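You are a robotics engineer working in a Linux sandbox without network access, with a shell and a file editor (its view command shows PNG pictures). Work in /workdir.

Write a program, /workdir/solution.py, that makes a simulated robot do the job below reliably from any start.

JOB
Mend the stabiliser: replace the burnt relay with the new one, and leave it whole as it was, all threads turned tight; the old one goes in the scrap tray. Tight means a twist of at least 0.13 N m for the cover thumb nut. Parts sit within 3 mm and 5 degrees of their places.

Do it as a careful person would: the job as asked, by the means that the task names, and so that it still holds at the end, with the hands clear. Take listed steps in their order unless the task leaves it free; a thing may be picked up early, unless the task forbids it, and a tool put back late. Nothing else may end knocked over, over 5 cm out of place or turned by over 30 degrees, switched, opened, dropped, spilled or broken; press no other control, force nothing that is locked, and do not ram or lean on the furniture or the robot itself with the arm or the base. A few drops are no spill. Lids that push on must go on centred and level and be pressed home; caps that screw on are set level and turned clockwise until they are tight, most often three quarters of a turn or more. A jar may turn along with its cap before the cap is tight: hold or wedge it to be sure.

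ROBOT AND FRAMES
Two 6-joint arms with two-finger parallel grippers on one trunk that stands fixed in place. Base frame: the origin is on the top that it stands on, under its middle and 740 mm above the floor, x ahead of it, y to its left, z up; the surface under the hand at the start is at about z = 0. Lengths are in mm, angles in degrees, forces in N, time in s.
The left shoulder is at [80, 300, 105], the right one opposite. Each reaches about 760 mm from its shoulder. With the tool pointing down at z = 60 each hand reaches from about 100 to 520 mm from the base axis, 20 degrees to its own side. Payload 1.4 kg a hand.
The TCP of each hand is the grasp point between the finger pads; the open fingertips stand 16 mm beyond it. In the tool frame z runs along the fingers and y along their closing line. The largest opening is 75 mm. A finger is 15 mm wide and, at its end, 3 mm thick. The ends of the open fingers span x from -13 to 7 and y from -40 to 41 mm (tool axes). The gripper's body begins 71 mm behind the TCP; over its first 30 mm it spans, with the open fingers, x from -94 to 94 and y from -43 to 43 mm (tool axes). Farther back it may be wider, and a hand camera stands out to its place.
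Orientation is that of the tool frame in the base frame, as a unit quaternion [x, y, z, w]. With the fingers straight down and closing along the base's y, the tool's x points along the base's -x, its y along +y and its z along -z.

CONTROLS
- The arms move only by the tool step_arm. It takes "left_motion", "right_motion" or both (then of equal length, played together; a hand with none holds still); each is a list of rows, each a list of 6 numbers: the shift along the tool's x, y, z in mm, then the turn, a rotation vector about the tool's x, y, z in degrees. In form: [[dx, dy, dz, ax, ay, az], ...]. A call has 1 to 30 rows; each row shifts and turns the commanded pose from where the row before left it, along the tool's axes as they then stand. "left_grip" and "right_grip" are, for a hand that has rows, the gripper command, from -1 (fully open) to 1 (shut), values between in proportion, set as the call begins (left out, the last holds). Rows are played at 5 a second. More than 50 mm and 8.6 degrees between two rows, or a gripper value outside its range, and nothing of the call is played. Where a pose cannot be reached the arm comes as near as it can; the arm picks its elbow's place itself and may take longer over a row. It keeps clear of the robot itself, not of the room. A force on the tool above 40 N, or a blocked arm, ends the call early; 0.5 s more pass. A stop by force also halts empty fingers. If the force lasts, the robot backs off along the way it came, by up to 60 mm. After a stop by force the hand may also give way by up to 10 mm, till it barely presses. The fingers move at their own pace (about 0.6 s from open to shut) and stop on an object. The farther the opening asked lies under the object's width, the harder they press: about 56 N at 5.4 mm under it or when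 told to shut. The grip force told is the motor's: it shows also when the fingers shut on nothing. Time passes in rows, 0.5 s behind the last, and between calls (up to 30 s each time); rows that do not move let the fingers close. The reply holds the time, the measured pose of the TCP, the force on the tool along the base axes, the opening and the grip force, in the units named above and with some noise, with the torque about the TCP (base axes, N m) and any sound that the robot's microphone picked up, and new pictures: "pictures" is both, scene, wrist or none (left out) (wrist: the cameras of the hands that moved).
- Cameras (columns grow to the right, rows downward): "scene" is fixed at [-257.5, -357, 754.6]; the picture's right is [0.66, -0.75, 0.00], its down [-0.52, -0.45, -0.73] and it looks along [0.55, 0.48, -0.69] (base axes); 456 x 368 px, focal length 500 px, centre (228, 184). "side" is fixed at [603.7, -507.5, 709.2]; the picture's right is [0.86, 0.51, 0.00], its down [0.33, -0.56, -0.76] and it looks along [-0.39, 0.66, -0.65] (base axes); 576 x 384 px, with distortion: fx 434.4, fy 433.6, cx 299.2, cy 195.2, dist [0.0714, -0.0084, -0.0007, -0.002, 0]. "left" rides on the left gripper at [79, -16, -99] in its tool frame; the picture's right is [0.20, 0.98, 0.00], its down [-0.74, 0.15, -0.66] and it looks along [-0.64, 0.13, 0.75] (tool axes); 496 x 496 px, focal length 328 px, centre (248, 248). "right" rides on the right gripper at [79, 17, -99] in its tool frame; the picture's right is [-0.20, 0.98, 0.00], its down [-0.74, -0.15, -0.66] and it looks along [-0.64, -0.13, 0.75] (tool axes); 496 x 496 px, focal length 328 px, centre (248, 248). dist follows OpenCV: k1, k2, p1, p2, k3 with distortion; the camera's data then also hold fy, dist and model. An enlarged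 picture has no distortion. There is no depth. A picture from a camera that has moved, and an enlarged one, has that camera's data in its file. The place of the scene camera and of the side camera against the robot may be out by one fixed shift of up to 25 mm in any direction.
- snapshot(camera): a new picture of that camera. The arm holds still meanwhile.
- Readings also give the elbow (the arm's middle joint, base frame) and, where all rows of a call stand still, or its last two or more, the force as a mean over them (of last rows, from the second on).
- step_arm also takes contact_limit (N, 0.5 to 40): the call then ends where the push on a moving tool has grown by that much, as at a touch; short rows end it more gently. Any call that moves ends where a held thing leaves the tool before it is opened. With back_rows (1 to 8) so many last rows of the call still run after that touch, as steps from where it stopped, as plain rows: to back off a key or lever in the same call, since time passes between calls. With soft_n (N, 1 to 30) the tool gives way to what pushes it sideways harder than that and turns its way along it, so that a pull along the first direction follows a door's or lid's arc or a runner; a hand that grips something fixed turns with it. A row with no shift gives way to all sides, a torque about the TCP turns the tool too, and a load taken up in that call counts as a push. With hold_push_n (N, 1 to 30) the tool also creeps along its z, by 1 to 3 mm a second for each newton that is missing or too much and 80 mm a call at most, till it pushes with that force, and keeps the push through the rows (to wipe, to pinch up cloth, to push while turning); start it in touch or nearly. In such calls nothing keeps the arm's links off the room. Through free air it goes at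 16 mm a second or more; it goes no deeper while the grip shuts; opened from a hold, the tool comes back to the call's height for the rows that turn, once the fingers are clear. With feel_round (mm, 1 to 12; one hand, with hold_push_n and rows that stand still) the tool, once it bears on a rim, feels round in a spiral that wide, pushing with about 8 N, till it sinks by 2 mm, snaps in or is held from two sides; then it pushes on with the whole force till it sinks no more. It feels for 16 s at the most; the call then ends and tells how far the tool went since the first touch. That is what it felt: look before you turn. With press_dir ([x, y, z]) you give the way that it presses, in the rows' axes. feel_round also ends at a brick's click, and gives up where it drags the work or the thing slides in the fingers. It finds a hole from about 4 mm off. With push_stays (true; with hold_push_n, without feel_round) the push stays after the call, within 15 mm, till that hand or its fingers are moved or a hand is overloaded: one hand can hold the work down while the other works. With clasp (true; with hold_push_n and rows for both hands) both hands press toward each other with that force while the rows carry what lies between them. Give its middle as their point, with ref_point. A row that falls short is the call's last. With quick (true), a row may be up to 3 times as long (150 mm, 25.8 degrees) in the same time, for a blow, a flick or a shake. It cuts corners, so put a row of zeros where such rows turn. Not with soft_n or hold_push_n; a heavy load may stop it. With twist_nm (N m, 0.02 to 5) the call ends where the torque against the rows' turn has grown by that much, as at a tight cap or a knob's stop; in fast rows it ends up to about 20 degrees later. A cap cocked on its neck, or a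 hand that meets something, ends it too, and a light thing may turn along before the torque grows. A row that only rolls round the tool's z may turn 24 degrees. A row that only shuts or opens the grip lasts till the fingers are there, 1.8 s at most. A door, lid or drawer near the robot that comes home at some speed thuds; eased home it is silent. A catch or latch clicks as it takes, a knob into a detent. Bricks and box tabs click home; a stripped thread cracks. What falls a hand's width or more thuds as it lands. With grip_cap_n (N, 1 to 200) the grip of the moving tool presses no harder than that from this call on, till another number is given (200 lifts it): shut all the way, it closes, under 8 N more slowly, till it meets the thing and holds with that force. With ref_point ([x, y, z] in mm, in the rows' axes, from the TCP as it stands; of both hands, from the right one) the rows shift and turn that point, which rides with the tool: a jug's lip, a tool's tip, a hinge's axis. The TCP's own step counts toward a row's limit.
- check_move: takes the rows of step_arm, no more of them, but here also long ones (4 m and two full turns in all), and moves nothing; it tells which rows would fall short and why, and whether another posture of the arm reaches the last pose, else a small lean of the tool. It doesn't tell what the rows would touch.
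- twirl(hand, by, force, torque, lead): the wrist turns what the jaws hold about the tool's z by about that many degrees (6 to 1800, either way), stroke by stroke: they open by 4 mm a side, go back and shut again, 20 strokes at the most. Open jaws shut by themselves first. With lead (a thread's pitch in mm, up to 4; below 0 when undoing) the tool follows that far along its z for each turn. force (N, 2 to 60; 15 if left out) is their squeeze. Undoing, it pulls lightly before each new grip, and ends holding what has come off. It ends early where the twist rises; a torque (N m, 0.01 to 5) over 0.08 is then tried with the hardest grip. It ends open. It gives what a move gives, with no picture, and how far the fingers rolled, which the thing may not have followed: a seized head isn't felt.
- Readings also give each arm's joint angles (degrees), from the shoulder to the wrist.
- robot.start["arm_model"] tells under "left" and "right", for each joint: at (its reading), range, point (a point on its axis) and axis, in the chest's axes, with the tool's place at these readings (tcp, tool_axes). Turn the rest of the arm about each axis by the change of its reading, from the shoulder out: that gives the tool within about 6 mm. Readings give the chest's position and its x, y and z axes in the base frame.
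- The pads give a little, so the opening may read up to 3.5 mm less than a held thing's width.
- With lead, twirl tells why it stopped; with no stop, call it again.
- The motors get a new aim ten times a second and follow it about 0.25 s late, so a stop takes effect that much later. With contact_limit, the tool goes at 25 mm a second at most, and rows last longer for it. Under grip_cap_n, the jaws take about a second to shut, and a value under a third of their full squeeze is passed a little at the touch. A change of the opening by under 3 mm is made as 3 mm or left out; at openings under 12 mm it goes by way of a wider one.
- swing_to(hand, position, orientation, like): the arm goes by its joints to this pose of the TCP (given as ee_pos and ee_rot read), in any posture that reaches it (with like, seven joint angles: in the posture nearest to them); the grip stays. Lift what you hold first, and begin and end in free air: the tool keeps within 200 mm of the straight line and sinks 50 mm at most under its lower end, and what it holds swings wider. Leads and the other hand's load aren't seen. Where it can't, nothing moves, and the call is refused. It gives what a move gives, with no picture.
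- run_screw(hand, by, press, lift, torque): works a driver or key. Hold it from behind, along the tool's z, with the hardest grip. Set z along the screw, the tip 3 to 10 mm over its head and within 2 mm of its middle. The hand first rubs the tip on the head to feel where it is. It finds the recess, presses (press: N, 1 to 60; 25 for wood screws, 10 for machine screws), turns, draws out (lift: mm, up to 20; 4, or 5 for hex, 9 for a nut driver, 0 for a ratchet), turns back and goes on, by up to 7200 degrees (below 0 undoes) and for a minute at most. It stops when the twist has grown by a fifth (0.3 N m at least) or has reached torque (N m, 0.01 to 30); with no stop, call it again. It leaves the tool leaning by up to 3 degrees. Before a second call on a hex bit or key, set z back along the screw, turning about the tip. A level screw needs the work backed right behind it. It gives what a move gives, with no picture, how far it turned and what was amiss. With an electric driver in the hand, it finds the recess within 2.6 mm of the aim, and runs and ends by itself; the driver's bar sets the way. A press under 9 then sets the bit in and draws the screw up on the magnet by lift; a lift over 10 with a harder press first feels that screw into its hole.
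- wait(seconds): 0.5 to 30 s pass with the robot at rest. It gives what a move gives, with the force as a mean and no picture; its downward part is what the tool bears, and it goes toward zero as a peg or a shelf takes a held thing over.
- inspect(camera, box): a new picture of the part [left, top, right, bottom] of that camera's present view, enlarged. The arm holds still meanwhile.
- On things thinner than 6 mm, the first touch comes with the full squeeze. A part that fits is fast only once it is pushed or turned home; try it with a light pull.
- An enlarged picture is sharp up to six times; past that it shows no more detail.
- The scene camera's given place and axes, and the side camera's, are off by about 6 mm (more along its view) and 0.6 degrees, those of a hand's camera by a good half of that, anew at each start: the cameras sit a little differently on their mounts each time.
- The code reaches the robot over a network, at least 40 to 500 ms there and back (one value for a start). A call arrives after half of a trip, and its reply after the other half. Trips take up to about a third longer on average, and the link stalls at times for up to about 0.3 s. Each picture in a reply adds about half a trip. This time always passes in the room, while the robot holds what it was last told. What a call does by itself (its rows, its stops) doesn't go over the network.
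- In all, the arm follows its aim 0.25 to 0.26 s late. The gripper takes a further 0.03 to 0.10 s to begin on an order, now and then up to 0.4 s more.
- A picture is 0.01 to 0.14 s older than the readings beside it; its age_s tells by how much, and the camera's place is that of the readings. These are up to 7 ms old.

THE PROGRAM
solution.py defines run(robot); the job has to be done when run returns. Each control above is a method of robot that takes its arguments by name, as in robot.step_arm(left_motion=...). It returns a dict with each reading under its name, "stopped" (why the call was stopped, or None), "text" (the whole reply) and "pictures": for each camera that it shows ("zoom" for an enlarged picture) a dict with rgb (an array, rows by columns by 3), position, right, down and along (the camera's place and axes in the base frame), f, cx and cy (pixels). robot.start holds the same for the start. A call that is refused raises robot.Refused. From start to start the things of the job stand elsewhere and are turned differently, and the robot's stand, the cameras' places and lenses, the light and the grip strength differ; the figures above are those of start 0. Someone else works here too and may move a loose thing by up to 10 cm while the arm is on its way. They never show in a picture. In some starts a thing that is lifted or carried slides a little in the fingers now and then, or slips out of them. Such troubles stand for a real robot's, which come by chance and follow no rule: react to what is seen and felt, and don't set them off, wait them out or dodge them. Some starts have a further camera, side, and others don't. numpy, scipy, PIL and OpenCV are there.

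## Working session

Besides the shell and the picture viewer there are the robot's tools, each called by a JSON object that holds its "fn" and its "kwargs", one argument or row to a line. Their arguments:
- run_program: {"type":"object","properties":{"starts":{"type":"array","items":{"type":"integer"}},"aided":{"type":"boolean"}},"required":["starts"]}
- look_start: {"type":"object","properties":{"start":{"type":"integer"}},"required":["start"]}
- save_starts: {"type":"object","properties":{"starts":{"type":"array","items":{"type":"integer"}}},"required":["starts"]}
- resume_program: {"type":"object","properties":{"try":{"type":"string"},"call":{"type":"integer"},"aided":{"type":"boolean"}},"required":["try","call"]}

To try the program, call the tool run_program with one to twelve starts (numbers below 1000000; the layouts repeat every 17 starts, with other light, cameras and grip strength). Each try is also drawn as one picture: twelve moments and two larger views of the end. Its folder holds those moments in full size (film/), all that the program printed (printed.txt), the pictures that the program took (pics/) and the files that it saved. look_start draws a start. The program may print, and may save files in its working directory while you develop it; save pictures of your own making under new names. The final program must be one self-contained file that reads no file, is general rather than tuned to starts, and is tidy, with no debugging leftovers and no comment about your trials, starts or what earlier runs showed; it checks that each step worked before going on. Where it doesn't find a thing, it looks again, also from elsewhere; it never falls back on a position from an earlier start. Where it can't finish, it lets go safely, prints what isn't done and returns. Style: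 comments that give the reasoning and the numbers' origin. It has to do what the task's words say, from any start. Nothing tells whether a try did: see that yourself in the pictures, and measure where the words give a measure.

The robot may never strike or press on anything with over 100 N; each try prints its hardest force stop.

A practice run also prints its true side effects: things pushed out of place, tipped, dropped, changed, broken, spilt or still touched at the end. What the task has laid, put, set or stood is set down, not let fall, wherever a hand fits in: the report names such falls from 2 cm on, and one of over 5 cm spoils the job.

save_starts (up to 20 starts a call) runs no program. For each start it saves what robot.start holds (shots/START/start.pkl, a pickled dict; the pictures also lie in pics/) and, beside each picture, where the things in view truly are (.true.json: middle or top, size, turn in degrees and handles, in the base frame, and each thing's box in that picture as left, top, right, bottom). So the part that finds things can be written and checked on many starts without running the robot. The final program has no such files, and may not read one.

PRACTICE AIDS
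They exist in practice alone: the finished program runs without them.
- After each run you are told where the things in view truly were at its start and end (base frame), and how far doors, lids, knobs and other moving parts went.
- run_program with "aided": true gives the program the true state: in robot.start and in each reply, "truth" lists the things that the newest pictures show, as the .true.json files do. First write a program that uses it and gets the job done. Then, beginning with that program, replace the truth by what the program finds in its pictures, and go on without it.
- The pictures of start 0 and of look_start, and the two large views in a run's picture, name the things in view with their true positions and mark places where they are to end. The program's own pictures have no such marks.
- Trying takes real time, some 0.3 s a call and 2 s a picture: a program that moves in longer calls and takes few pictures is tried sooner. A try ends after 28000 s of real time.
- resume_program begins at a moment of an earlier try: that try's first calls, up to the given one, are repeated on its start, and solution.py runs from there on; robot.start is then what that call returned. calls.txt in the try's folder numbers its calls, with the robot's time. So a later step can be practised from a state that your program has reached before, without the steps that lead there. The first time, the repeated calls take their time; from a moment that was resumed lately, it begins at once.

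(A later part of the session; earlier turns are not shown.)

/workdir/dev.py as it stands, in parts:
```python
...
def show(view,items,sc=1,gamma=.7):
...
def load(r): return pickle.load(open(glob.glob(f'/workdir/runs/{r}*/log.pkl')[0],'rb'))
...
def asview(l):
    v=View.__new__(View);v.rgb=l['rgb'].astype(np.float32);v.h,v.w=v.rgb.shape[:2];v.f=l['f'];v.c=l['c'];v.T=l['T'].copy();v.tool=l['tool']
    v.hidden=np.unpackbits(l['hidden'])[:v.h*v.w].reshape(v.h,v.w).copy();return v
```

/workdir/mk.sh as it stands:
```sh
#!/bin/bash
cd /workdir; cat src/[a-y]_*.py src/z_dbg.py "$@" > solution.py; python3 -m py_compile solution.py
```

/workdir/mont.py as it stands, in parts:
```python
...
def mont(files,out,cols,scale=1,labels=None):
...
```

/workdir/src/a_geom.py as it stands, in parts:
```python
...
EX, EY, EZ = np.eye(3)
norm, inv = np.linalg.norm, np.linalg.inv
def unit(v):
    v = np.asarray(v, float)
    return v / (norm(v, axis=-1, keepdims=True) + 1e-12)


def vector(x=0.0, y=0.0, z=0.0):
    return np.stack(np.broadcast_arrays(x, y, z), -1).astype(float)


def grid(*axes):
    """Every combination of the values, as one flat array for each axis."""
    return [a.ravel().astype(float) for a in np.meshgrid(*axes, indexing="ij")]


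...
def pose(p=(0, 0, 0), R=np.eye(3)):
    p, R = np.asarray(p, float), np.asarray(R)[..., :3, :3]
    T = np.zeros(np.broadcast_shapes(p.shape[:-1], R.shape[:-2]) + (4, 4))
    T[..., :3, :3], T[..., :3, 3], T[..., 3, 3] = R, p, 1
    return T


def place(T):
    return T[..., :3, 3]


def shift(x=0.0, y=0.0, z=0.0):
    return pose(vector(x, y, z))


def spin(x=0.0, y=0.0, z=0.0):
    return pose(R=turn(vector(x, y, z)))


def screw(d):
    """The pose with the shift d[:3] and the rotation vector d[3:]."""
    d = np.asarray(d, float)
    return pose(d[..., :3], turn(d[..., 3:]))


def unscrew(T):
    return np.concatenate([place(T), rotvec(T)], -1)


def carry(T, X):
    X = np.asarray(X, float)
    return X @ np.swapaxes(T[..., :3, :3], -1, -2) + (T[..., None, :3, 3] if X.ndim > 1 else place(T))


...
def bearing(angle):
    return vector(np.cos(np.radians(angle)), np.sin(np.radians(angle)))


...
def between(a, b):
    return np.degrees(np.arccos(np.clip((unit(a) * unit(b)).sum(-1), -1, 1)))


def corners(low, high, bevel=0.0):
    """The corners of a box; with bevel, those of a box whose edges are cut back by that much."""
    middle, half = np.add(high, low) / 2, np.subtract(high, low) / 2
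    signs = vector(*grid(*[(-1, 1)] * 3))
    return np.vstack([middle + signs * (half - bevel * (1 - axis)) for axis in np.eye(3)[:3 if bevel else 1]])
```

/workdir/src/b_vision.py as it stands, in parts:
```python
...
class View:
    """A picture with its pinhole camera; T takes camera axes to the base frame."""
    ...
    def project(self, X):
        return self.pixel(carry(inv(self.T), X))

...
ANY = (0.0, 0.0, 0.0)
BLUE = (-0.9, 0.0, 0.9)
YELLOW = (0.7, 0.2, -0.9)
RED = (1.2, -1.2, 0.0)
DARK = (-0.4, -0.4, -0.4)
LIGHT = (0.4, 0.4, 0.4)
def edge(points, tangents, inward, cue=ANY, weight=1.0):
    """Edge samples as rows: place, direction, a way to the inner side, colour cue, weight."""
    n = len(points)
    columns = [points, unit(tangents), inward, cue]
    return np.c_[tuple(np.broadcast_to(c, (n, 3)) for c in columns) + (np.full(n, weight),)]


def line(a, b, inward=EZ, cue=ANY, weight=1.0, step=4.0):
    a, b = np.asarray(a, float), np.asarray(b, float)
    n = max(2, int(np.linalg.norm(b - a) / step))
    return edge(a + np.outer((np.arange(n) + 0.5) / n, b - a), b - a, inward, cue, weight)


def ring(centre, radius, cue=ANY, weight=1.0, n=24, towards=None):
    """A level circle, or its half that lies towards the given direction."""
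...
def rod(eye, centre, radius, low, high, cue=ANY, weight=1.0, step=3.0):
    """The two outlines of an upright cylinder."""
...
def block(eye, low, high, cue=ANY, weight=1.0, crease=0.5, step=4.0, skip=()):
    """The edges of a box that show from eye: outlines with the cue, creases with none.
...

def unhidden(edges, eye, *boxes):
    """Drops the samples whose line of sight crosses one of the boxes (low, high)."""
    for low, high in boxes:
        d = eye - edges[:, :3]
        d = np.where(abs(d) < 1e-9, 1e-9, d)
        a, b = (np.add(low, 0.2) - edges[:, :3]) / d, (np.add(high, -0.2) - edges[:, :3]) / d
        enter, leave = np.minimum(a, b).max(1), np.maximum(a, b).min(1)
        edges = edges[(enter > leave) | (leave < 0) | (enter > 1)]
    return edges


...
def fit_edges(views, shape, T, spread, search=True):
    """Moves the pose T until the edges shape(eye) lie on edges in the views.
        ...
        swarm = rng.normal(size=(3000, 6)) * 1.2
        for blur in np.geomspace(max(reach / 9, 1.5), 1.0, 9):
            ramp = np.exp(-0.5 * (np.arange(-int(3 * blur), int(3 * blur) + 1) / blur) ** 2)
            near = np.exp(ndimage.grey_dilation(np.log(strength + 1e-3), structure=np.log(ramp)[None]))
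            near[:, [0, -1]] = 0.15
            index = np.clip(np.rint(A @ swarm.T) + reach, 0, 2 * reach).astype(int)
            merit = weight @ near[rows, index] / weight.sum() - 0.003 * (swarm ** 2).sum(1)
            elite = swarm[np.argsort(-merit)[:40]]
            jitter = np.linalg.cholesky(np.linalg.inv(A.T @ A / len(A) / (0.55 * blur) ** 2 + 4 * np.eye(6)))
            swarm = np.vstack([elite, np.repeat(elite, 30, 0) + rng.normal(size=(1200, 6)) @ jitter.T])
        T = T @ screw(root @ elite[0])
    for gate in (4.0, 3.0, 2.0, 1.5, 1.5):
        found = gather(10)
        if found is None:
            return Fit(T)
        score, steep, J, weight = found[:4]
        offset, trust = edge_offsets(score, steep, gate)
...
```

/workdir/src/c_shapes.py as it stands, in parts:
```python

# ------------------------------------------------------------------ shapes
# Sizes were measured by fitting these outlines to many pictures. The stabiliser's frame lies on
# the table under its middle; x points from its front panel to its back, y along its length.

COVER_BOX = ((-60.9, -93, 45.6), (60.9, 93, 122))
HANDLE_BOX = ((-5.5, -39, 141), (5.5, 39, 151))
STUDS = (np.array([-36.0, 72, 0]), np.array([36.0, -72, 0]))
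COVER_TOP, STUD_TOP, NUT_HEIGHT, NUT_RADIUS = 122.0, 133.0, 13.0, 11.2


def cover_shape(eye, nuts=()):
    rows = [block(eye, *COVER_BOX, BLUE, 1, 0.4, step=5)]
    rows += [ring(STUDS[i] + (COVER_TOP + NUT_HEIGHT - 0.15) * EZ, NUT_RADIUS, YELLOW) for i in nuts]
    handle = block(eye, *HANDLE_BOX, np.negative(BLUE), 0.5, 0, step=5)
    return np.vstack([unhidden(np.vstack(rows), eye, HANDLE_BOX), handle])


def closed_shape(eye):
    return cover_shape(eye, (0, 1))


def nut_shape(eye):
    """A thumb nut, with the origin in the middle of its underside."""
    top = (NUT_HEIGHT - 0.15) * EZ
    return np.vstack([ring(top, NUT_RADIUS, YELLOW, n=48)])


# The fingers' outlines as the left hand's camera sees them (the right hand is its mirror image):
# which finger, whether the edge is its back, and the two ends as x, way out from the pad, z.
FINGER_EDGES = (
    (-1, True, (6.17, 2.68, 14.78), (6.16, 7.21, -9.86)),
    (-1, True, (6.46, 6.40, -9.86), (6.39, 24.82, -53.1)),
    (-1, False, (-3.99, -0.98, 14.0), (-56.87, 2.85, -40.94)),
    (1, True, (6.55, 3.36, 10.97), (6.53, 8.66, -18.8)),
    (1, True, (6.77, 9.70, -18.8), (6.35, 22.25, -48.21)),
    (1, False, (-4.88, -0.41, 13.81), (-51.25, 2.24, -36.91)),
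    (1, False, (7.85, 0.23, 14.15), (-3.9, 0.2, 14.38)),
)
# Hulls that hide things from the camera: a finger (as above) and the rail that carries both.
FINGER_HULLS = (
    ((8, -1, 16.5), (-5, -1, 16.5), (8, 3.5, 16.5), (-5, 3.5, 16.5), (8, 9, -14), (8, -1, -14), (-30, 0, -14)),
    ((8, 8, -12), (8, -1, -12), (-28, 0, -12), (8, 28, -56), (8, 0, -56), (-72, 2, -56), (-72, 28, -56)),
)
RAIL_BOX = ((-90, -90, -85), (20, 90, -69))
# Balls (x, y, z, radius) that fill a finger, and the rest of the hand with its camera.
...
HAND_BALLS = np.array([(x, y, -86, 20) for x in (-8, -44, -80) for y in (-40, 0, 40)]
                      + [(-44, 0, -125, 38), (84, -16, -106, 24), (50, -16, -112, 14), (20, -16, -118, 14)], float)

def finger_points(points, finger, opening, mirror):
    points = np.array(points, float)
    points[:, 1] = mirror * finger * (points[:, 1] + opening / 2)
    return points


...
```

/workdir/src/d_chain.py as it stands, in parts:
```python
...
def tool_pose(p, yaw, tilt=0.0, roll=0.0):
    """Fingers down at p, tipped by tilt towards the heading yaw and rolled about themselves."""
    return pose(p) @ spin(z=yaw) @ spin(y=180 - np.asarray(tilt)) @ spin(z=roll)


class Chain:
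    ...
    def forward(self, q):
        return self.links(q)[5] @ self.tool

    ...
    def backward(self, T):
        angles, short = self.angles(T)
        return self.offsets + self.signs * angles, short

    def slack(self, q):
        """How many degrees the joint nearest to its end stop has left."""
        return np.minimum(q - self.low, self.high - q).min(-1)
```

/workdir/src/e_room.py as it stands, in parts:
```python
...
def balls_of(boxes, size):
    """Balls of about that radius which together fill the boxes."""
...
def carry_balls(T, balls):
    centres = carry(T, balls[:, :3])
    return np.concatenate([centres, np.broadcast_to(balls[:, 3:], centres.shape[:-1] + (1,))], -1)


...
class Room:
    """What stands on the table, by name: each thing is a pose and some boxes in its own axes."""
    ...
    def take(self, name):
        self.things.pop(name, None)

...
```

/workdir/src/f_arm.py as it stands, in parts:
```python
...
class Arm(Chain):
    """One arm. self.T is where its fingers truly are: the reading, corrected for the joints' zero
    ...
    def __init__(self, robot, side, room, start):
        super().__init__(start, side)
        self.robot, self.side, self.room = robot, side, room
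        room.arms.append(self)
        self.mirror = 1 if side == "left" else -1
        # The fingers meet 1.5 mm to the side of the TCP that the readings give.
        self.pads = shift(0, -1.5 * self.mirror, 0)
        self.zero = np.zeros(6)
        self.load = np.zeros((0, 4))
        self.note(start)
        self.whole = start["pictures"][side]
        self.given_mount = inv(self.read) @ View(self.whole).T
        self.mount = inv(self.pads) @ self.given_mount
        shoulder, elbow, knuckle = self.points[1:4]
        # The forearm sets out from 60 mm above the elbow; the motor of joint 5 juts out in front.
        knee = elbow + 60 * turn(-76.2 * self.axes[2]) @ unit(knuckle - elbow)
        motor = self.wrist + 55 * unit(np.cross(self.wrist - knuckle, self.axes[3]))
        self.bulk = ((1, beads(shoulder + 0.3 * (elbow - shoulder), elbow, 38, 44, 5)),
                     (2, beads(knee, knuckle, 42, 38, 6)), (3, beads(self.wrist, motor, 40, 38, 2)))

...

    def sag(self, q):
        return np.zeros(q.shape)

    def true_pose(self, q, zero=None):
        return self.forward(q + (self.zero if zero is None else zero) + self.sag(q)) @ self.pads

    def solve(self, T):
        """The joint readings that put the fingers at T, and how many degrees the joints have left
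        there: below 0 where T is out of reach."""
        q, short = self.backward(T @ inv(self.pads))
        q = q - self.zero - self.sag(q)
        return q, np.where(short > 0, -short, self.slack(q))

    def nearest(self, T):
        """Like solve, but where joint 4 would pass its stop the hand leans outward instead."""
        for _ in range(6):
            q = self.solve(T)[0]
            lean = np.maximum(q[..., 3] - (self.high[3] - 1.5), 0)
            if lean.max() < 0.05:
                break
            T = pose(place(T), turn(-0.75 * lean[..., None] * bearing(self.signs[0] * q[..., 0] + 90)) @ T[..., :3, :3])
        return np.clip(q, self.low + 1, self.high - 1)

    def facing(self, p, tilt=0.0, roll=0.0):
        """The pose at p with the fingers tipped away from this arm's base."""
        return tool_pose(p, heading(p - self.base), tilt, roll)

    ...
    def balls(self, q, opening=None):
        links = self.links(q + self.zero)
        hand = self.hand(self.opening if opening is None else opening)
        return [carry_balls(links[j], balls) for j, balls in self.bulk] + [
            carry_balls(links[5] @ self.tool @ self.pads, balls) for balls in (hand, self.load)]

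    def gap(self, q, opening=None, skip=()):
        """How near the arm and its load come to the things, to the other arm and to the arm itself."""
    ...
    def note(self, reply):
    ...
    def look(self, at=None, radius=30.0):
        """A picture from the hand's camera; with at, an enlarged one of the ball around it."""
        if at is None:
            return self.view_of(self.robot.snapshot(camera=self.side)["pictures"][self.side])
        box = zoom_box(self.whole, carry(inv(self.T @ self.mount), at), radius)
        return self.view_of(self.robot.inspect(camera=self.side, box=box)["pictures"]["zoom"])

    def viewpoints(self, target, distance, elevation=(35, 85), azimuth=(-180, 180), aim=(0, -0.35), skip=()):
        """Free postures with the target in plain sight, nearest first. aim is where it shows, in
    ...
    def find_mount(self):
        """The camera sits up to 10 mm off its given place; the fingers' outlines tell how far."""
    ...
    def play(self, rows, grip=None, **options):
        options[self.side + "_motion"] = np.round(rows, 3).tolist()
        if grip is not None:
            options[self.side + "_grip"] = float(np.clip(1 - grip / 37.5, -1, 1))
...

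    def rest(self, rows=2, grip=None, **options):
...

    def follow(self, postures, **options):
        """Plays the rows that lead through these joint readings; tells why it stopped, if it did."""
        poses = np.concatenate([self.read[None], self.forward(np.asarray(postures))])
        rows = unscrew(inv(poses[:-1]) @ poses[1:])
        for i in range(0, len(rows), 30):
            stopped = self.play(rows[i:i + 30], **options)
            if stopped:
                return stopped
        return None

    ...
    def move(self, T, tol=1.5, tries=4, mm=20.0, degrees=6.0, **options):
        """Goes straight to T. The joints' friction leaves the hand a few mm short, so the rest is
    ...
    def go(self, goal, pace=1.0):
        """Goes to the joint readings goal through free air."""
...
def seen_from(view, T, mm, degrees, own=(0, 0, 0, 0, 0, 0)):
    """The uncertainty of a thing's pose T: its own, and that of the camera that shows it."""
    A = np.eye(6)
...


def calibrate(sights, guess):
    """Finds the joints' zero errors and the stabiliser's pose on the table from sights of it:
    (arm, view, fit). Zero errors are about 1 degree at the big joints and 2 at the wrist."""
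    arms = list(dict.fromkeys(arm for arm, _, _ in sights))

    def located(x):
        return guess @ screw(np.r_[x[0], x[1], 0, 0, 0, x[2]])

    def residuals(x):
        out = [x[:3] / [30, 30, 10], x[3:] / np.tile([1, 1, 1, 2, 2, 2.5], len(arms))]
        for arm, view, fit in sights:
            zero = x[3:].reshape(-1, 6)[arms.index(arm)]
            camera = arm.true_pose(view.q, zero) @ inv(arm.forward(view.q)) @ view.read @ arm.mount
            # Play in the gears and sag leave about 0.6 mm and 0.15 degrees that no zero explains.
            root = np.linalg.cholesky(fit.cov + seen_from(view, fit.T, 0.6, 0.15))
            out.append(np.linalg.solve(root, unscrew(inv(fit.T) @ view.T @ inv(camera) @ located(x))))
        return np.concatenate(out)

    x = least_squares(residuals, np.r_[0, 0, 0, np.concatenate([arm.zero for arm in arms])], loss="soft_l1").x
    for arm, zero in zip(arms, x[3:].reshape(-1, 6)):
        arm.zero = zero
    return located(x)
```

```bash
cd /workdir; python3 - <<'E'
exec(open('dev.py').read())
C=screw([-0.69,0,1.27,0.29,0,0]);out=[]
for f,back,a,b in FINGER_EDGES:
    P=carry(C,finger_points([a,b],f,75,1));P[:,1]=P[:,1]*f-37.5
    out.append(f"    ({f}, {back}, {tuple(float(x) for x in P[0].round(2))}, {tuple(float(x) for x in P[1].round(2))}),")
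s=open('src/c_shapes.py').read()
i=s.index('FINGER_EDGES = (')+len('FINGER_EDGES = (\n');j=s.index(')\n# Hulls')
s=s[:i]+'\n'.join(out)+'\n'+s[j:]
s=s.replace('''((8, -1, 16.5), (-5, -1, 16.5), (8, 3.5, 16.5), (-5, 3.5, 16.5), (8, 9, -14), (8, -1, -14), (-30, 0, -14)),
    ((8, 8, -12), (8, -1, -12), (-28, 0, -12), (8, 28, -56), (8, 0, -56), (-72, 2, -56), (-72, 28, -56)),''','''((7.3, -1, 17.5), (-6, -1, 17.5), (7.3, 3.5, 17.5), (-6, 3.5, 17.5), (7.3, 9, -13), (7.3, -1, -13), (-31, 0, -13)),
    ((7.3, 8, -11), (7.3, -1, -11), (-29, 0, -11), (7.3, 28, -55), (7.3, 0, -55), (-73, 2, -55), (-73, 28, -55)),''')
s=s.replace('(84, -16, -106, 24), (50, -16, -112, 14), (20, -16, -118, 14)','(84, -16, -106, 20), (50, -14, -116, 12), (15, -10, -126, 12)')
i=s.index('# The fingers\' outlines')
head='''
# ------------------------------------------------------------------ shapes
# Sizes were measured by fitting these outlines to many pictures. The stabiliser's frame lies on
# the table under its middle; x points from its front panel to its back, y along its length.

COVER_BOX = ((-60.9, -93, 45.6), (60.9, 93, 122))
HANDLE_BOX = ((-5.5, -39, 141), (5.5, 39, 151))
STUDS = (vector(-36, 72), vector(36, -72))
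COVER_TOP, STUD_TOP, NUT_HEIGHT, NUT_RADIUS = 122.0, 133.0, 13.0, 11.2
CHASSIS_BOX = ((-64, -96, 6), (64, 96, 46))
CORE_BOX = ((-7, -6, 46), (23, 58, 102))
COIL_BOX = ((-24, 8, 54), (40, 44, 94))
SOCKET, SOCKET_RADIUS, SOCKET_TOP = vector(-12, -46), 17.0, 62.0
# A relay's frame lies in the underside of its square flange; z leads away from the pins, and the
# key faces -x. Pressed home, it is turned like the stabiliser.
SEAT = pose(SOCKET + 67 * EZ)
RELAY_BOXES = (((-17.5, -17.5, 0), (17.5, 17.5, 47.4)), ((-10, -10, -19), (10, 10, 0)))
PIN_TIP = -19.0
HOLDER_BOX = ((-30, -30, 0), (30, 30, 20))
TRAY_BOX = ((-50, -60, 0), (50, 60, 25))


def cover_shape(eye, nuts=()):
    rows = [block(eye, *COVER_BOX, BLUE, 1, 0.4, step=5)]
    rows += [ring(STUDS[i] + (COVER_TOP + NUT_HEIGHT - 0.15) * EZ, NUT_RADIUS, YELLOW) for i in nuts]
    handle = block(eye, *HANDLE_BOX, np.negative(BLUE), 0.5, 0, step=5)
    return np.vstack([unhidden(np.vstack(rows), eye, HANDLE_BOX), handle])


def closed_shape(eye):
    return cover_shape(eye, (0, 1))


def chassis_shape(eye):
    socket = drum(SOCKET, SOCKET_RADIUS, 46, SOCKET_TOP)
    studs = [rod(eye, s, 3.9, 48, 118, YELLOW) for s in STUDS] + [rod(eye, s, 2.7, 124, 131, LIGHT, 1, 2) for s in STUDS]
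    rows = np.vstack([outline(eye, corners(*CHASSIS_BOX, 2), ANY), outline(eye, socket, DARK, 1, 1.5), *studs])
    core = outline(eye, corners(*CORE_BOX, 1), DARK, 0.7)
    return unhidden(np.vstack([unhidden(rows, eye, CORE_BOX), core]), eye, COIL_BOX)


def relay_shape(eye, new=True):
    """The new relay has a clear amber case with a red coil in it, the burnt one a dark case."""
    flange_box, case_box = ((-17.5, -17.5, 0), (17.5, 17.5, 3.4)), ((-17.5, -17.5, 3.4), (17.5, 17.5, 47.4))
    boss_box = ((-12, -12, -19), (12, 12, 0))
    case = unhidden(outline(eye, corners(*case_box, 2), YELLOW if new else DARK, 1, 2), eye, flange_box)
    flange = outline(eye, corners(*flange_box, 0.5), DARK, 1, 2)
    boss, spigot = outline(eye, drum(0, 14.5, -4, 0), DARK, 1, 2), outline(eye, drum(0, 3.8, -18.6, -4), DARK, 1, 1.2)
    dark = np.vstack([flange[flange[:, 2] < 2], boss[boss[:, 2] < -0.3], spigot[spigot[:, 2] < -15.5]])
    rows = [case[case[:, 2] > 6], unhidden(dark, eye, RELAY_BOXES[0]), unhidden(flange[flange[:, 2] >= 2], eye, case_box)]
    if new:
        rows.append(unhidden(rod(eye, 4 * EX, 8.8, 10, 32, RED, 0.5, 2), eye, flange_box))
    return np.vstack(rows)


def burnt_shape(eye):
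    return relay_shape(eye, False)


def holder_shape(eye):
    return np.vstack([outline(eye, corners(*HOLDER_BOX), RED, 1, 3), ring(20 * EZ, 11, DARK)])


def tray_shape(eye):
    return outline(eye, np.vstack([drum(vector(41 * x, 51 * y), 9, 0, 25) for x in (-1, 1) for y in (-1, 1)]), RED)


def nut_shape(eye):
    """A thumb nut, with the origin in the middle of its underside."""
    return np.vstack([outline(eye, drum(0, NUT_RADIUS, 0.3, NUT_HEIGHT - 0.15), YELLOW, 1, 1.5),
                      ring(NUT_HEIGHT * EZ, 3.0, DARK, 0.7, 12)])


'''
open('src/c_shapes.py','w').write(head+s[i:])
s=open('src/b_vision.py').read()
s=s.replace('''def unhidden(''','''def drum(centre, radius, low, high):
    """Points around both ends of an upright cylinder."""
    angle, z = grid(np.arange(0, 360, 10), (low, high))
    return centre + radius * bearing(angle) + vector(z=z)


def outline(eye, points, cue=ANY, weight=1.0, step=4.0):
    """The outline, as seen from eye, of the convex body that has these corners."""
    middle = points.mean(0)
    flat = (points - eye) @ np.linalg.svd((middle - eye)[None])[2].T
    loop = points[cv2.convexHull(np.float32(1000 * flat[:, 1:] / flat[:, :1]), returnPoints=False).ravel()]
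    sides = np.roll(loop, -1, 0) - loop
    run = np.r_[0, np.cumsum(norm(sides, axis=1))]
    at = np.arange(step / 2, run[-1], step)
    k = np.searchsorted(run, at) - 1
    samples = loop[k] + unit(sides[k]) * (at - run[k])[:, None]
    return edge(samples, sides[k], middle - samples, cue, weight)


def unhidden(''')
s=s.replace("np.linalg.norm","norm").replace("np.linalg.inv","inv")
open('src/b_vision.py','w').write(s)
s=open('src/f_arm.py').read()
s=s.replace('''        # The fingers meet 1.5 mm to the side of the TCP that the readings give.
        self.pads = shift(0, -1.5 * self.mirror, 0)
        self.zero = np.zeros(6)
''','''        self.set_errors(np.zeros(11))
''').replace('''        self.given_mount = inv(self.read) @ View(self.whole).T
        self.mount = inv(self.pads) @ self.given_mount
''','''        self.mount = self.given_mount = inv(self.read) @ View(self.whole).T
''')
i=s.index('    def sag(');j=s.index('    def nearest(')
s=s[:i]+'''    def sag(self, q):
        """The gears yield to the hand's weight: degrees for each 100 mm of its lever on a joint."""
        links = np.stack(self.links(q), -3)
        hand = carry(links[..., 5:, :, :] @ self.tool, (-44, 0, -110))
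        points, axes = (np.einsum("...jab,jb->...ja", links[..., :3, :3], v) for v in (self.points, self.axes))
        return np.cross(axes, hand - points - place(links))[..., 2] * [0, -0.18, 0, -0.44, -0.77, 0] / 100

    def set_errors(self, errors):
        """Six zero errors, then a shift and a tilt of the whole arm. The readings have been made to
        agree with the fingers' place in the start posture, and with their pitch under its sag."""
        self.errors, self.zero = errors, errors[:6]
        home = self.forward(self.home + self.zero + self.sag(self.home))
        self.stand = pose(place(self.tool)) @ screw(np.r_[errors[6:], 0] - [0, 0, 0, 0, 0.83, 0]) @ pose(-place(home))

    def true_pose(self, q):
        return self.stand @ self.forward(q + self.zero + self.sag(q))

    def solve(self, T):
        """The joint readings that put the fingers at T, and how many degrees the joints have left
        there: below 0 where T is out of reach."""
        q, short = self.backward(inv(self.stand) @ T)
        q = q - self.zero - self.sag(q - self.zero)
        return q, np.where(short > 0, -short, self.slack(q))

'''+s[j:]
s=s.replace('''        links = self.links(q + self.zero)
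''','''        links = [self.stand @ link for link in self.links(q + self.zero)]
''').replace('links[5] @ self.tool @ self.pads','links[5] @ self.tool')
i=s.index('def calibrate(')
s=s[:i]+'''def calibrate(sights, guess):
    """Finds the arms' errors and the stabiliser's pose on the table from sights of it: (arm, view,
    fit). Returns that pose and, for each sight, how many standard deviations it is off."""
    arms = list(dict.fromkeys(arm for arm, _, _ in sights))
    # Play in the gears leaves about 0.4 mm and 0.12 degrees that no fixed error explains.
    weights = np.array([inv(np.linalg.cholesky(fit.cov + seen_from(view, fit.T, 0.4, 0.12))) for _, view, fit in sights])
    seen = np.array([inv(fit.T) @ view.T @ inv(view.read @ arm.mount) @ arm.forward(view.q) for arm, view, fit in sights])
    owner, q = np.array([arms.index(arm) for arm, _, _ in sights]), np.array([view.q for _, view, _ in sights])

    def located(x):
        return guess @ screw(np.r_[x[0], x[1], 0, 0, 0, x[2]])

    def misses(x):
        tools = np.zeros(seen.shape)
        for k, arm in enumerate(arms):
            arm.set_errors(x[3 + 11 * k:14 + 11 * k])
            tools[owner == k] = arm.true_pose(q[owner == k])
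        return np.einsum("nab,nb->na", weights, unscrew(seen @ inv(tools) @ located(x)))

    # The errors' usual sizes: half a degree at the big joints, 1 to 3 degrees at the wrist.
    spread = np.r_[30, 30, 10, np.tile([0.5, 0.5, 0.5, 2, 1.5, 2.5, 1.2, 1.2, 1.2, 0.25, 0.4], len(arms))]
    x = least_squares(lambda x: np.r_[misses(x).ravel(), x / spread],
                      np.r_[0, 0, 0, np.concatenate([arm.errors for arm in arms])], loss="soft_l1", f_scale=2).x
    return located(x), np.sqrt((misses(x) ** 2).mean(1))
'''
open('src/f_arm.py','w').write(s)
E
cat > t18.py <<'E'
from dev import *
G=pickle.load(open('relayviews.pkl','rb'));ims=[]
for v,T in G:
    fs=[fit_edges([v],relay_shape,T@spin(z=90*k),seen_from(v,T@spin(z=90*k),3,.5,[1,1,1,0,1,0])) for k in range(4)]
    print(np.array([f.quality for f in fs]),unscrew(inv(T)@fs[0].T));ims.append(show(v,[(relay_shape,fs[0].T)]))
ims=ims[::4]
L=load('010_start0');S=shift(248.5,8.9)@spin(z=-.7)
for l in L:
    if l['tag'] in('hz','t') and len(ims)<14:
        v=asview(l);T,sh=(S@shift(-30,200),holder_shape) if l['tag']=='hz' else (S@shift(-15,-230),tray_shape)
        f=fit_edges([v],sh,T,seen_from(v,T,5,1,[5,5,0,0,0,3]));print(f.quality,unscrew(f.T))
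        if len(ims) in(8,10) or l['tag']=='t':ims.append(show(v,[(sh,f.T)]))
for l in load('009'):
    if l['tag']=='nut':
        v=asview(l);T=pose(place(v.tool)*[1,1,0]);f=fit_edges([v],nut_shape,T,seen_from(v,T,2,.5,[3,3,0,0,0,0]));print(f.quality,unscrew(f.T))
        u=v.project(place(f.T));ims.append(show(v,[(nut_shape,f.T)],4).crop(np.r_[u*4-248,u*4+248]))
mont(ims[2:],'v/a.png',4,.9)
E
python3 t18.py
```

```text
[0.64 0.61 0.59 0.59] [ 0.13  0.24  0.75  0.22 -0.04  0.01]
[0.55 0.55 0.52 0.55] [ 0.03  0.1  -0.13  0.16  0.04  0.06]
[0.63 0.66 0.65 0.62] [-0.29  1.25  1.13 -0.28 -0.03 -0.08]
[0.64 0.58 0.58 0.64] [ 0.24  0.81 -0.36  0.11  0.09  0.11]
[0.66 0.62 0.6  0.61] [-0.14  0.16  0.9   0.16  0.1   0.05]
[0.62 0.57 0.62 0.64] [ 0.16  0.24  0.61  0.39 -0.15 -0.14]
[0.61 0.59 0.57 0.59] [-0.82 -1.06  0.    0.08 -0.    0.03]
[0.62 0.56 0.57 0.63] [-0.36 -1.49  0.42 -0.26 -0.24  0.33]
[0.62 0.59 0.59 0.65] [-0.21 -0.02  0.51 -0.28  0.34  0.12]
[0.63 0.53 0.56 0.6 ] [-0.21  1.7  -0.98 -0.1   0.08 -0.09]
[0.55 0.58 0.59 0.59] [-0.11  0.65  0.92  0.12 -0.03  0.34]
[0.66 0.62 0.55 0.55] [-0.9  -0.93 -0.02  0.06 -0.09 -0.02]
[0.84 0.79 0.78 0.77] [-0.    2.03 -0.65  0.04  0.04  0.02]
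[0.72 0.74 0.72 0.67] [ 0.03 -0.23  0.19  0.01 -0.13  0.  ]
[0.46 0.58 0.44 0.57] [-0.9  -2.4   1.33  0.15  0.36 -0.16]
[0.53 0.61 0.6  0.58] [ 0.46 -1.06  0.08  0.41  0.33  0.14]
[0.65 0.65 0.64 0.68] [-0.27 -0.75  0.27  0.23 -0.13 -0.29]
[0.72 0.61 0.74 0.51] [ 0.04  0.52 -0.52 -0.04  0.03  0.03]
[0.74 0.67 0.75 0.71] [ 0.02  0.99  1.48  0.33 -0.04  0.08]
[0.69 0.6  0.69 0.63] [ 0.39  1.08  1.33 -0.28  0.09  0.27]
[0.63 0.68 0.63 0.63] [-0.18  0.21  0.58 -0.14  0.31  0.35]
[0.63 0.63 0.61 0.63] [-0.23 -0.35 -0.05 -0.07  0.22  0.06]
[0.6  0.66 0.5  0.54] [ 0.46 -1.37 -2.22  0.06  0.09  0.4 ]
[0.72 0.69 0.72 0.72] [-0.03  0.77  1.51  0.16 -0.01  0.06]
[0.72 0.69 0.67 0.69] [-0.15  0.73  1.12  0.34  0.09  0.06]
[0.55 0.53 0.47 0.53] [ 0.29  1.02  0.94 -0.24  0.09  0.06]
[0.6  0.62 0.5  0.59] [ 0.19 -0.45  0.05  0.89  0.04  0.15]
[0.63 0.6  0.57 0.57] [-0.38 -0.67  0.11  0.    0.17 -0.16]
[0.71 0.78 0.67 0.72] [ 0.38 -0.64  0.17 -0.13 -0.26 -0.09]
[0.55 0.47 0.5  0.51] [ 1.43 -4.98 -6.   -0.04  1.1  -0.1 ]
0.9316239316239316 [217.64 210.46  -1.62   0.86   0.66  -0.93]
0.9487179487179487 [218.41 210.49  -0.8    0.61   0.14  -1.17]
0.9230769230769231 [218.42 210.89  -1.54  -0.02   0.44  -0.83]
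0.8403361344537815 [ 230.9  -224.04   -0.93   -0.04    0.84   -0.47]
0.9642857142857143 [ 231.17 -225.24   -3.12   -0.05   -0.07   -0.68]
0.967032967032967 [ 230.63 -224.01   -1.32   -0.09    0.13   -0.4 ]
0.6961325966850831 [271.74 370.77  -0.     0.08  -0.14  -0.  ]
0.7099447513812157 [ 373.21 -259.91    0.82    0.     -0.26    0.03]
```

View /workdir/v/a.png

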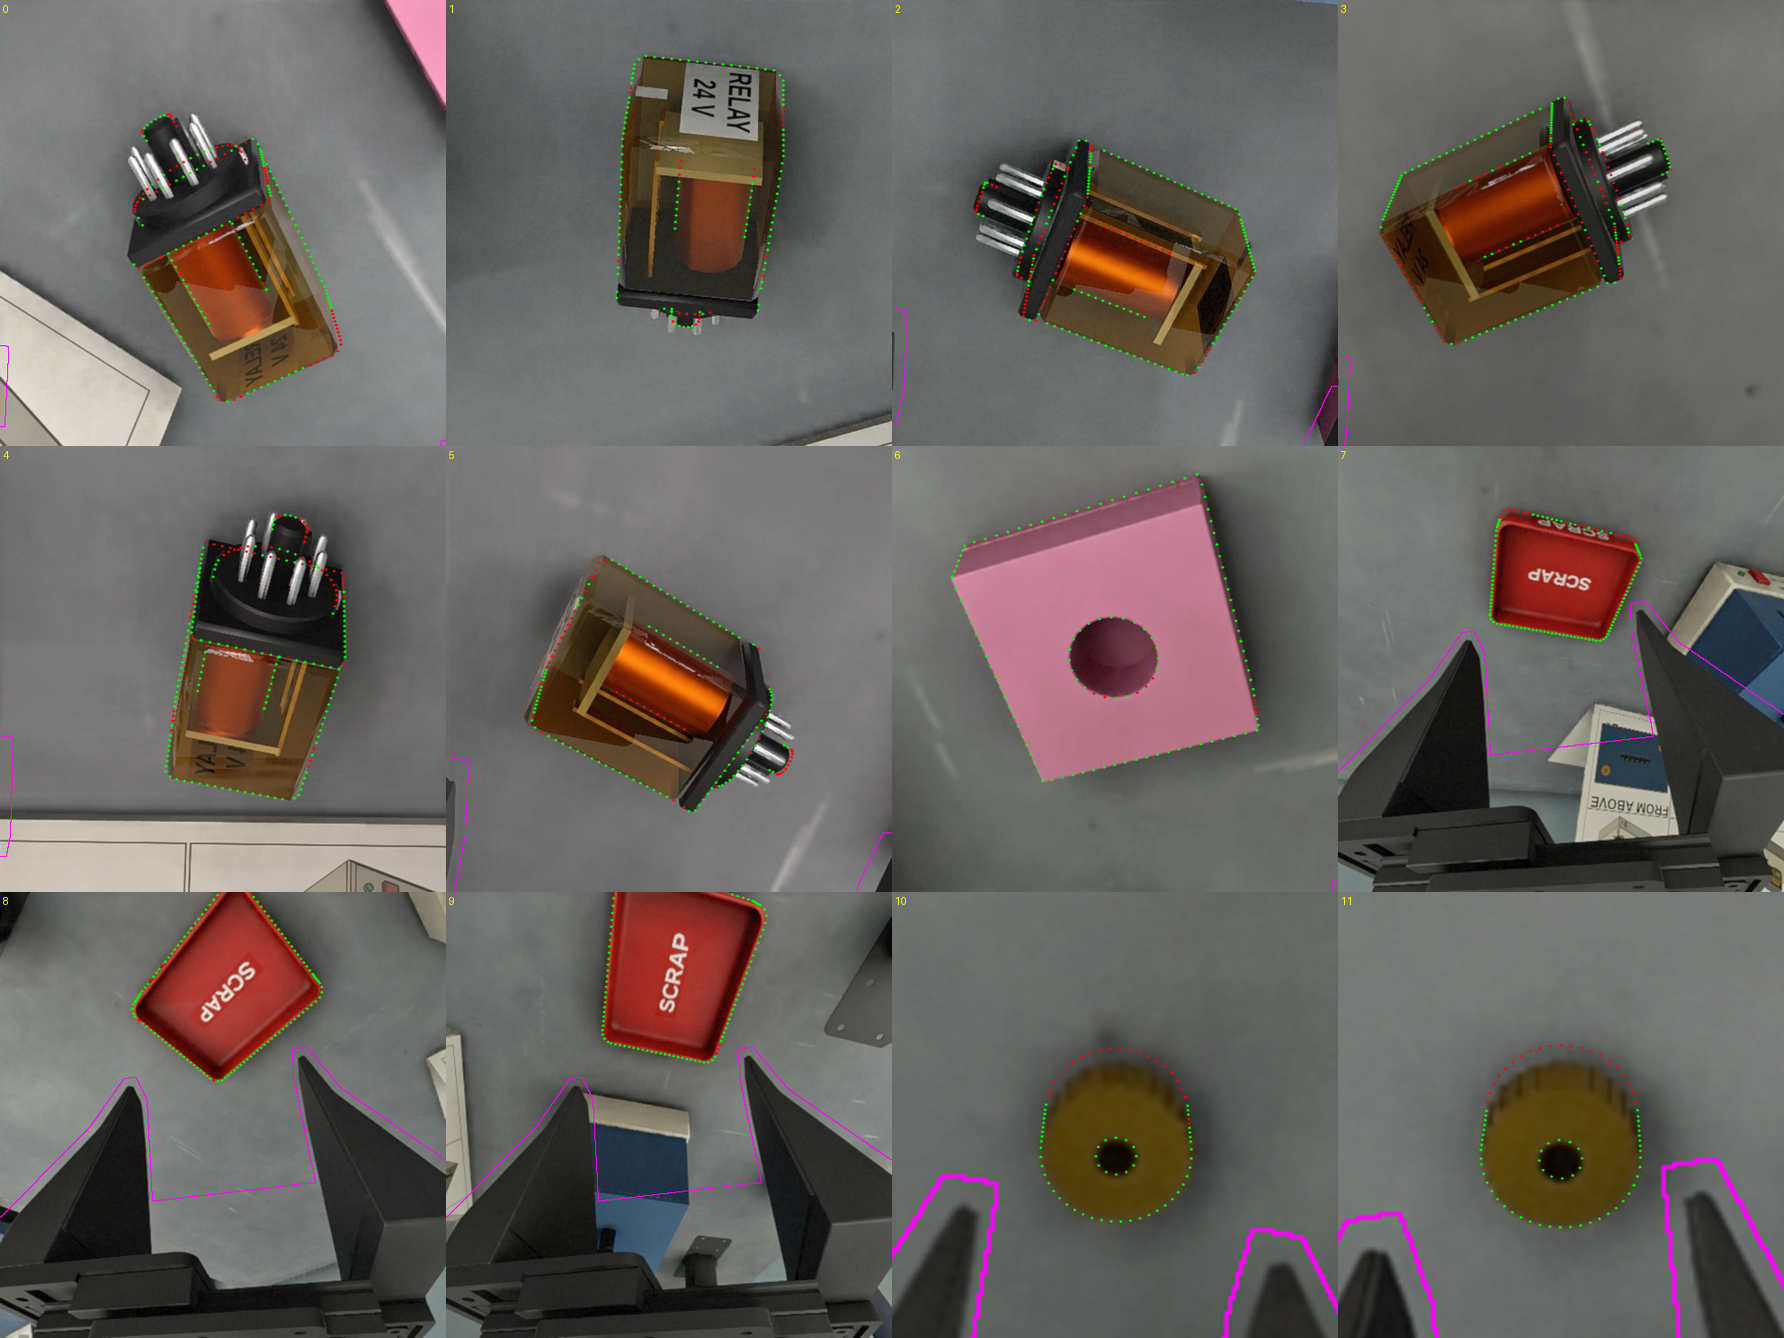

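```bash
cd /workdir; python3 - <<'E'
s=open('src/c_shapes.py').read()
s=s.replace("RAIL_BOX = ((-90, -90, -85), (20, 90, -69))","RAIL_BOX = ((-90, -60, -74), (14, 60, -70))")
s=s.replace("drum(0, NUT_RADIUS, 0.3, NUT_HEIGHT - 0.15)","drum(0, NUT_RADIUS, 4, NUT_HEIGHT - 0.15)")
s=s.replace('''

# The fingers' outlines''','''

# What the hands have to keep clear of.
BOXES = {
    "chassis": [((-67, -96, 0), (64, 96, 46)), CORE_BOX, COIL_BOX, (SOCKET + [-16, -16, 46], SOCKET + [16, 16, 62])]
    + [(stud + [-3.5, -3.5, 46], stud + [3.5, 3.5, STUD_TOP]) for stud in STUDS],
    "cover": [COVER_BOX, ((-6, -40, 122), (6, 40, 152))],
    "nut": [((-10, -10, 0), (10, 10, NUT_HEIGHT))],
    "relay": RELAY_BOXES,
    "holder": [HOLDER_BOX],
    "tray": [((-50, -60, 0), (50, 60, 4)), ((-50, -60, 0), (-46, 60, 25)), ((46, -60, 0), (50, 60, 25)),
             ((-50, -60, 0), (50, -56, 25)), ((-50, 56, 0), (50, 60, 25))],
}

# The fingers' outlines''')
open('src/c_shapes.py','w').write(s)
s=open('src/f_arm.py').read()
s=s.replace('''    def follow(self, postures, **options):
        """Plays the rows that lead through these joint readings; tells why it stopped, if it did."""
        poses = np.concatenate([self.read[None], self.forward(np.asarray(postures))])
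''','''    def follow(self, postures, blind=False, **options):
        """Plays the rows that lead through these joint readings; tells why it stopped, if it did.
        The first row starts from the reading, and so makes up for what the hand lags. That would
        wind up a force against a fixed thing; so, blind, it starts from the first posture."""
        poses = self.forward(np.asarray(postures))
        if not blind:
            poses = np.concatenate([self.read[None], poses])
''')
open('src/f_arm.py','w').write(s)
E
cat > src/z_dbg.py <<'E'

import pickle,time
np.set_printoptions(precision=1,suppress=True,linewidth=170)
LOG=[]
def truth(r,name): return [t for t in r['truth'] if t['name']==name]
def say(a,tag=''):
    T=a.T;r=a.reply
    extra={k:v for k,v in r.items() if not(k in('text','t','truth','pictures','stopped') or k.startswith(('left_','right_','chest','left joints','right joints')))}
    print(tag,a.side[0],r['t'],T[:3,3],'F',a.force,'Tq',r[a.side+'_wrist_torque'],'op',a.opening,a.squeeze,(r['stopped'] or '')[:110],extra or '')
def keep(tag,v,**k):
    LOG.append(dict(tag=tag,rgb=np.uint8(np.clip(v.rgb+.5,0,255)),f=v.f,c=v.c,T=v.T,hidden=np.packbits(v.hidden),tool=getattr(v,'tool',None),q=getattr(v,'q',None),read=getattr(v,'read',None),**k));return v
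def dump(): pickle.dump(LOG,open('log.pkl','wb'))
def alltruth(robot,cams=('scene','side','left','right')):
    seen={}
    for c in cams:
        try: r=robot.snapshot(camera=c)
        except robot.Refused: continue
        seen.update({(t['name'],tuple(t['centre'])):t for t in r.get('truth',[]) if 'centre' in t})
    return list(seen.values())
def tell(a,*names):
    print('   truth',[(t['name'],t['centre'],t['yaw'],t['tilt']) for t in alltruth(a.robot,('scene',a.side)) if any(n in t['name'] for n in names)])
def save_state(job,tag):
    st=dict(start=job.start,things=job.room.things,arms=[{k:v for k,v in a.__dict__.items() if k in('errors','mount','load','held')} for a in job.arms],extra=getattr(job,'extra',None))
    pickle.dump(st,open(f'state_{tag}.pkl','wb'));print('STATE',tag,'t',job.arms[0].robot.wait(seconds=.5)['t'])
E
cat > x/j1.py <<'E'
SHAPES={'relay':relay_shape,'burnt':burnt_shape,'cover':cover_shape,'chassis':chassis_shape,'holder':holder_shape,'tray':tray_shape,'nut0':nut_shape,'nut1':nut_shape}
KIND={'burnt':'relay','nut0':'nut','nut1':'nut'}
def lying(p,yaw,face=0):
    return pose(vector(p[...,0],p[...,1],17.5))@spin(z=yaw-90)@spin(x=-90)@spin(z=face)@shift(z=-14)
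class Job:
    def __init__(self,robot,start=None):
        self.robot,self.room=robot,Room();self.start=start=start or robot.start;room=self.room
        self.arms=self.L,self.R=[Arm(robot,s,room,start) for s in('left','right')]
        for a in self.arms:
            a.note(robot.start);a.held=None
            room.put(a.side,pose(a.base),[((-38,-38,0),(45,38,135)),((-36,-100,0),(36,100,3))])
        room.put('foot',np.eye(4),[((-47,-47,0),(47,47,50)),((-30,-30,0),(30,30,110))])
        room.put('mast',shift(z=90)@spin(y=-25),[((-20,-20,0),(20,20,600))])
    def at(self,n):return self.room.things[n][0]
    def put(self,n,T):self.room.put(n,T,BOXES[KIND.get(n,n)])
    def park(self,a):a.go(a.solve(a.facing(a.base+[180,a.mirror*60,230],22))[0])
    def whole(self,S):
        self.put('chassis',S);self.put('cover',S)
        for i in(0,1):self.put(f'nut{i}',S@pose(STUDS[i]+122*EZ))
    def setup(self):
        room=self.room
        for t in alltruth(self.robot):
            c,n=t['centre'],t['name'];T=shift(c[0],c[1])@spin(z=t['yaw']+90)
            if n=='leaflet':
                room.put(n,T@shift(-96)@spin(y=20),[((0,-210,0),(30,210,282))]);room.put('back',T@shift(96)@spin(y=-20),[((-30,-210,0),(0,210,282))])
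            elif n=='voltage stabiliser':self.whole(T);S=S0=T
            elif n=='relay holder':self.put('holder',T)
            elif n=='scrap tray':self.put('tray',T)
            elif n=='new relay':self.put('relay',lying(np.array(c),t['yaw']))
        for a in self.arms:
            a.move(a.facing(a.base+[200,a.mirror*60,150]),tries=1);a.find_mount();self.park(a)
        sights=[]
        for a in self.arms:
            seen=[]
            for k in range(7):
                Q=a.viewpoints(place(S)+110*EZ,(170,270),(30,88),skip=('cover','chassis'))
                if seen: Q=Q[np.argsort(-norm((Q[:,None]-np.array(seen))*[1,1,1,1,1,.6],axis=2).min(1))[len(Q)//8:]]
                a.go(Q[0]);a.rest(1);seen.append(a.q)
                v=a.look();f=fit_edges([v],closed_shape,S,seen_from(v,S,*((8,2.5) if k==0 else (4,1))))
                if f.quality>.6:sights.append((a,v,f));S,e=calibrate(sights,S)
            self.park(a)
        print('S',unscrew(inv(S0)@S),e,[a.errors for a in self.arms]);self.whole(S)
    def sight(self,a,n,own,radius=None,shape=None,T=None,cam=(1,.25)):
        T=self.at(n) if T is None else T
        v=a.look(carry(T,np.mean(BOXES[KIND.get(n,n)][0],0)),radius) if radius else a.look()
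        f=fit_edges([v],shape or SHAPES[n],T,seen_from(v,T,*cam,own));keep(n,v,fit=f.T,side=a.side)
        print('  see',n,round(f.quality,2),f.count,unscrew(inv(T)@f.T));return f
    def hold(self,a,n):
        a.held=(n,inv(a.T)@self.at(n));a.load=carry_balls(a.held[1],balls_of(self.room.things[n][1],25 if n=='cover' else 10));self.room.take(n)
    def let_go(self,a,opening):
        n,G=a.held;self.put(n,a.T@G);a.held=None;a.load=np.zeros((0,4));a.rest(3,grip=opening)
    def stroke(self,a,c,r0,r1,dz,step=8,**k):
        t=np.linspace(0,1,int(np.ceil(abs(r1-r0)/step))+1)
        Q=a.nearest(a.facing(c+vector(z=t*dz),0,r0+t*(r1-r0)))
        if not k.get('blind'):Q=Q[1:]
        return a.follow(Q,**k)
    def nut_arm(self,c):
        best=None
        for a in self.arms:
            rolls=np.arange(-120,121,4.);T=a.facing(c,0,rolls);q=a.nearest(T);lean=between(a.true_pose(q)[:,:3,2],-EZ)
            ok=(a.gap(q,32,('cover','chassis','nut0','nut1','arms'))>12)&(lean<3)&(abs(q[:,5])<115)&(norm(place(a.true_pose(q))-c,axis=1)<1)
            lab,n=ndimage.label(ok)
            for k in range(1,n+1):
                r=rolls[lab==k];sc=r[-1]-r[0]-.2*norm(c-a.base)
                if best is None or sc>best[0]:best=(sc,a,r[0],r[-1])
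        return best[1:]
    def undo(self,i,spot):
        n=f'nut{i}';c=place(self.at(n))+20*EZ;a,lo,hi=self.nut_arm(c);print(a.side,lo,hi)
        left=[k for k in(0,1) if place(self.at(f'nut{k}'))[2]>100]
        a.rest(1,grip=34);a.go(a.nearest(a.facing(c+28*EZ,6)))
        for z in(28,0):
            a.move(a.facing(c+z*EZ),tol=.8,tries=5)
            f=self.sight(a,'cover',[1,1,0,0,0,.5],shape=lambda e:cover_shape(e,left));c=carry(f.T,STUDS[i]+128*EZ)+14*EZ
        self.stroke(a,c,0,hi,0)
        for k in range(20):
            p0=a.T;a.rest(2,grip=0,grip_cap_n=40)
            if k<2:print('shift on closing',unscrew(inv(p0)@a.T),a.opening,a.squeeze)
            dz=(hi-lo)/360;self.stroke(a,c,hi,lo,dz,blind=True);c=c+dz*EZ
            if k>5:
                z0=a.T[2,3];a.play([[0,0,-5,0,0,0]]*2);dz=a.T[2,3]-z0
                if dz>3:break
                a.play([[0,0,5,0,0,0]]*2)
            a.rest(2,grip=34);self.stroke(a,c,lo,hi,0,step=16)
        print('strokes',k+1)
        self.put(n,a.T@shift(z=20)@spin(y=180));self.hold(a,n)
        a.move(shift(z=18)@a.T,tries=1)
        a.go(a.nearest(a.facing(spot+45*EZ)));a.move(a.facing(spot+30*EZ))
        a.move(a.facing(spot+12*EZ),tries=1,mm=2,contact_limit=4);say(a,'down')
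        self.let_go(a,34);a.move(a.facing(spot+55*EZ),tries=1);self.put(n,self.sight(a,n,[2,2,0,0,0,0],25,T=pose(spot)).T);tell(a,'nut')
        self.park(a)
    def cover_off(self,yaw=-48):
        a=self.R;G=tool_pose([0,0,146],90,30);S=self.at('cover')
        a.rest(1,grip=36);a.go(a.nearest(shift(z=40)@S@G))
        f=self.sight(a,'cover',[2,2,0,0,0,1]);self.put('cover',f.T)
        a.move(f.T@G,tol=1);a.rest(3,grip=0,grip_cap_n=200);say(a,'shut');T0=a.T;self.hold(a,'cover')
        for z in(10,20,40,100):a.move(shift(z=z)@T0,tries=2,mm=8)
        tell(a,'cover');self.sight(a,'cover',[2,2,2,2,2,2],T=a.T@a.held[1])
        T=pose(a.base+290*bearing(yaw))@spin(z=yaw-90)@shift(z=-45.6)
        a.go(a.nearest(shift(z=40)@T@G),.6);a.move(shift(z=15)@T@G)
        a.move(shift(z=-10)@T@G,tries=1,mm=3,contact_limit=6);say(a,'down')
        self.let_go(a,40);a.move(shift(z=40)@a.T,tries=1);self.put('cover',self.sight(a,'cover',[2,2,2,2,2,2]).T);tell(a,'cover');self.park(a)
def restore(robot,path):
    st=pickle.load(open(path,'rb'));j=Job(robot,st['start']);j.room.things=st['things'];j.extra=st['extra']
    for a,d in zip(j.arms,st['arms']):a.__dict__.update(d);a.set_errors(a.errors)
    return j
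E
cat > x/e8.py <<'E'
def run(robot):
  try:
    j=Job(robot);j.setup();save_state(j,'cal')
    j.undo(0,np.array([200,400,0.]));j.undo(1,np.array([330,-300,0.]));save_state(j,'nuts');j.cover_off();save_state(j,'open')
  finally: dump()
E
./mk.sh x/j1.py x/e8.py
```

```text
(no output)
```

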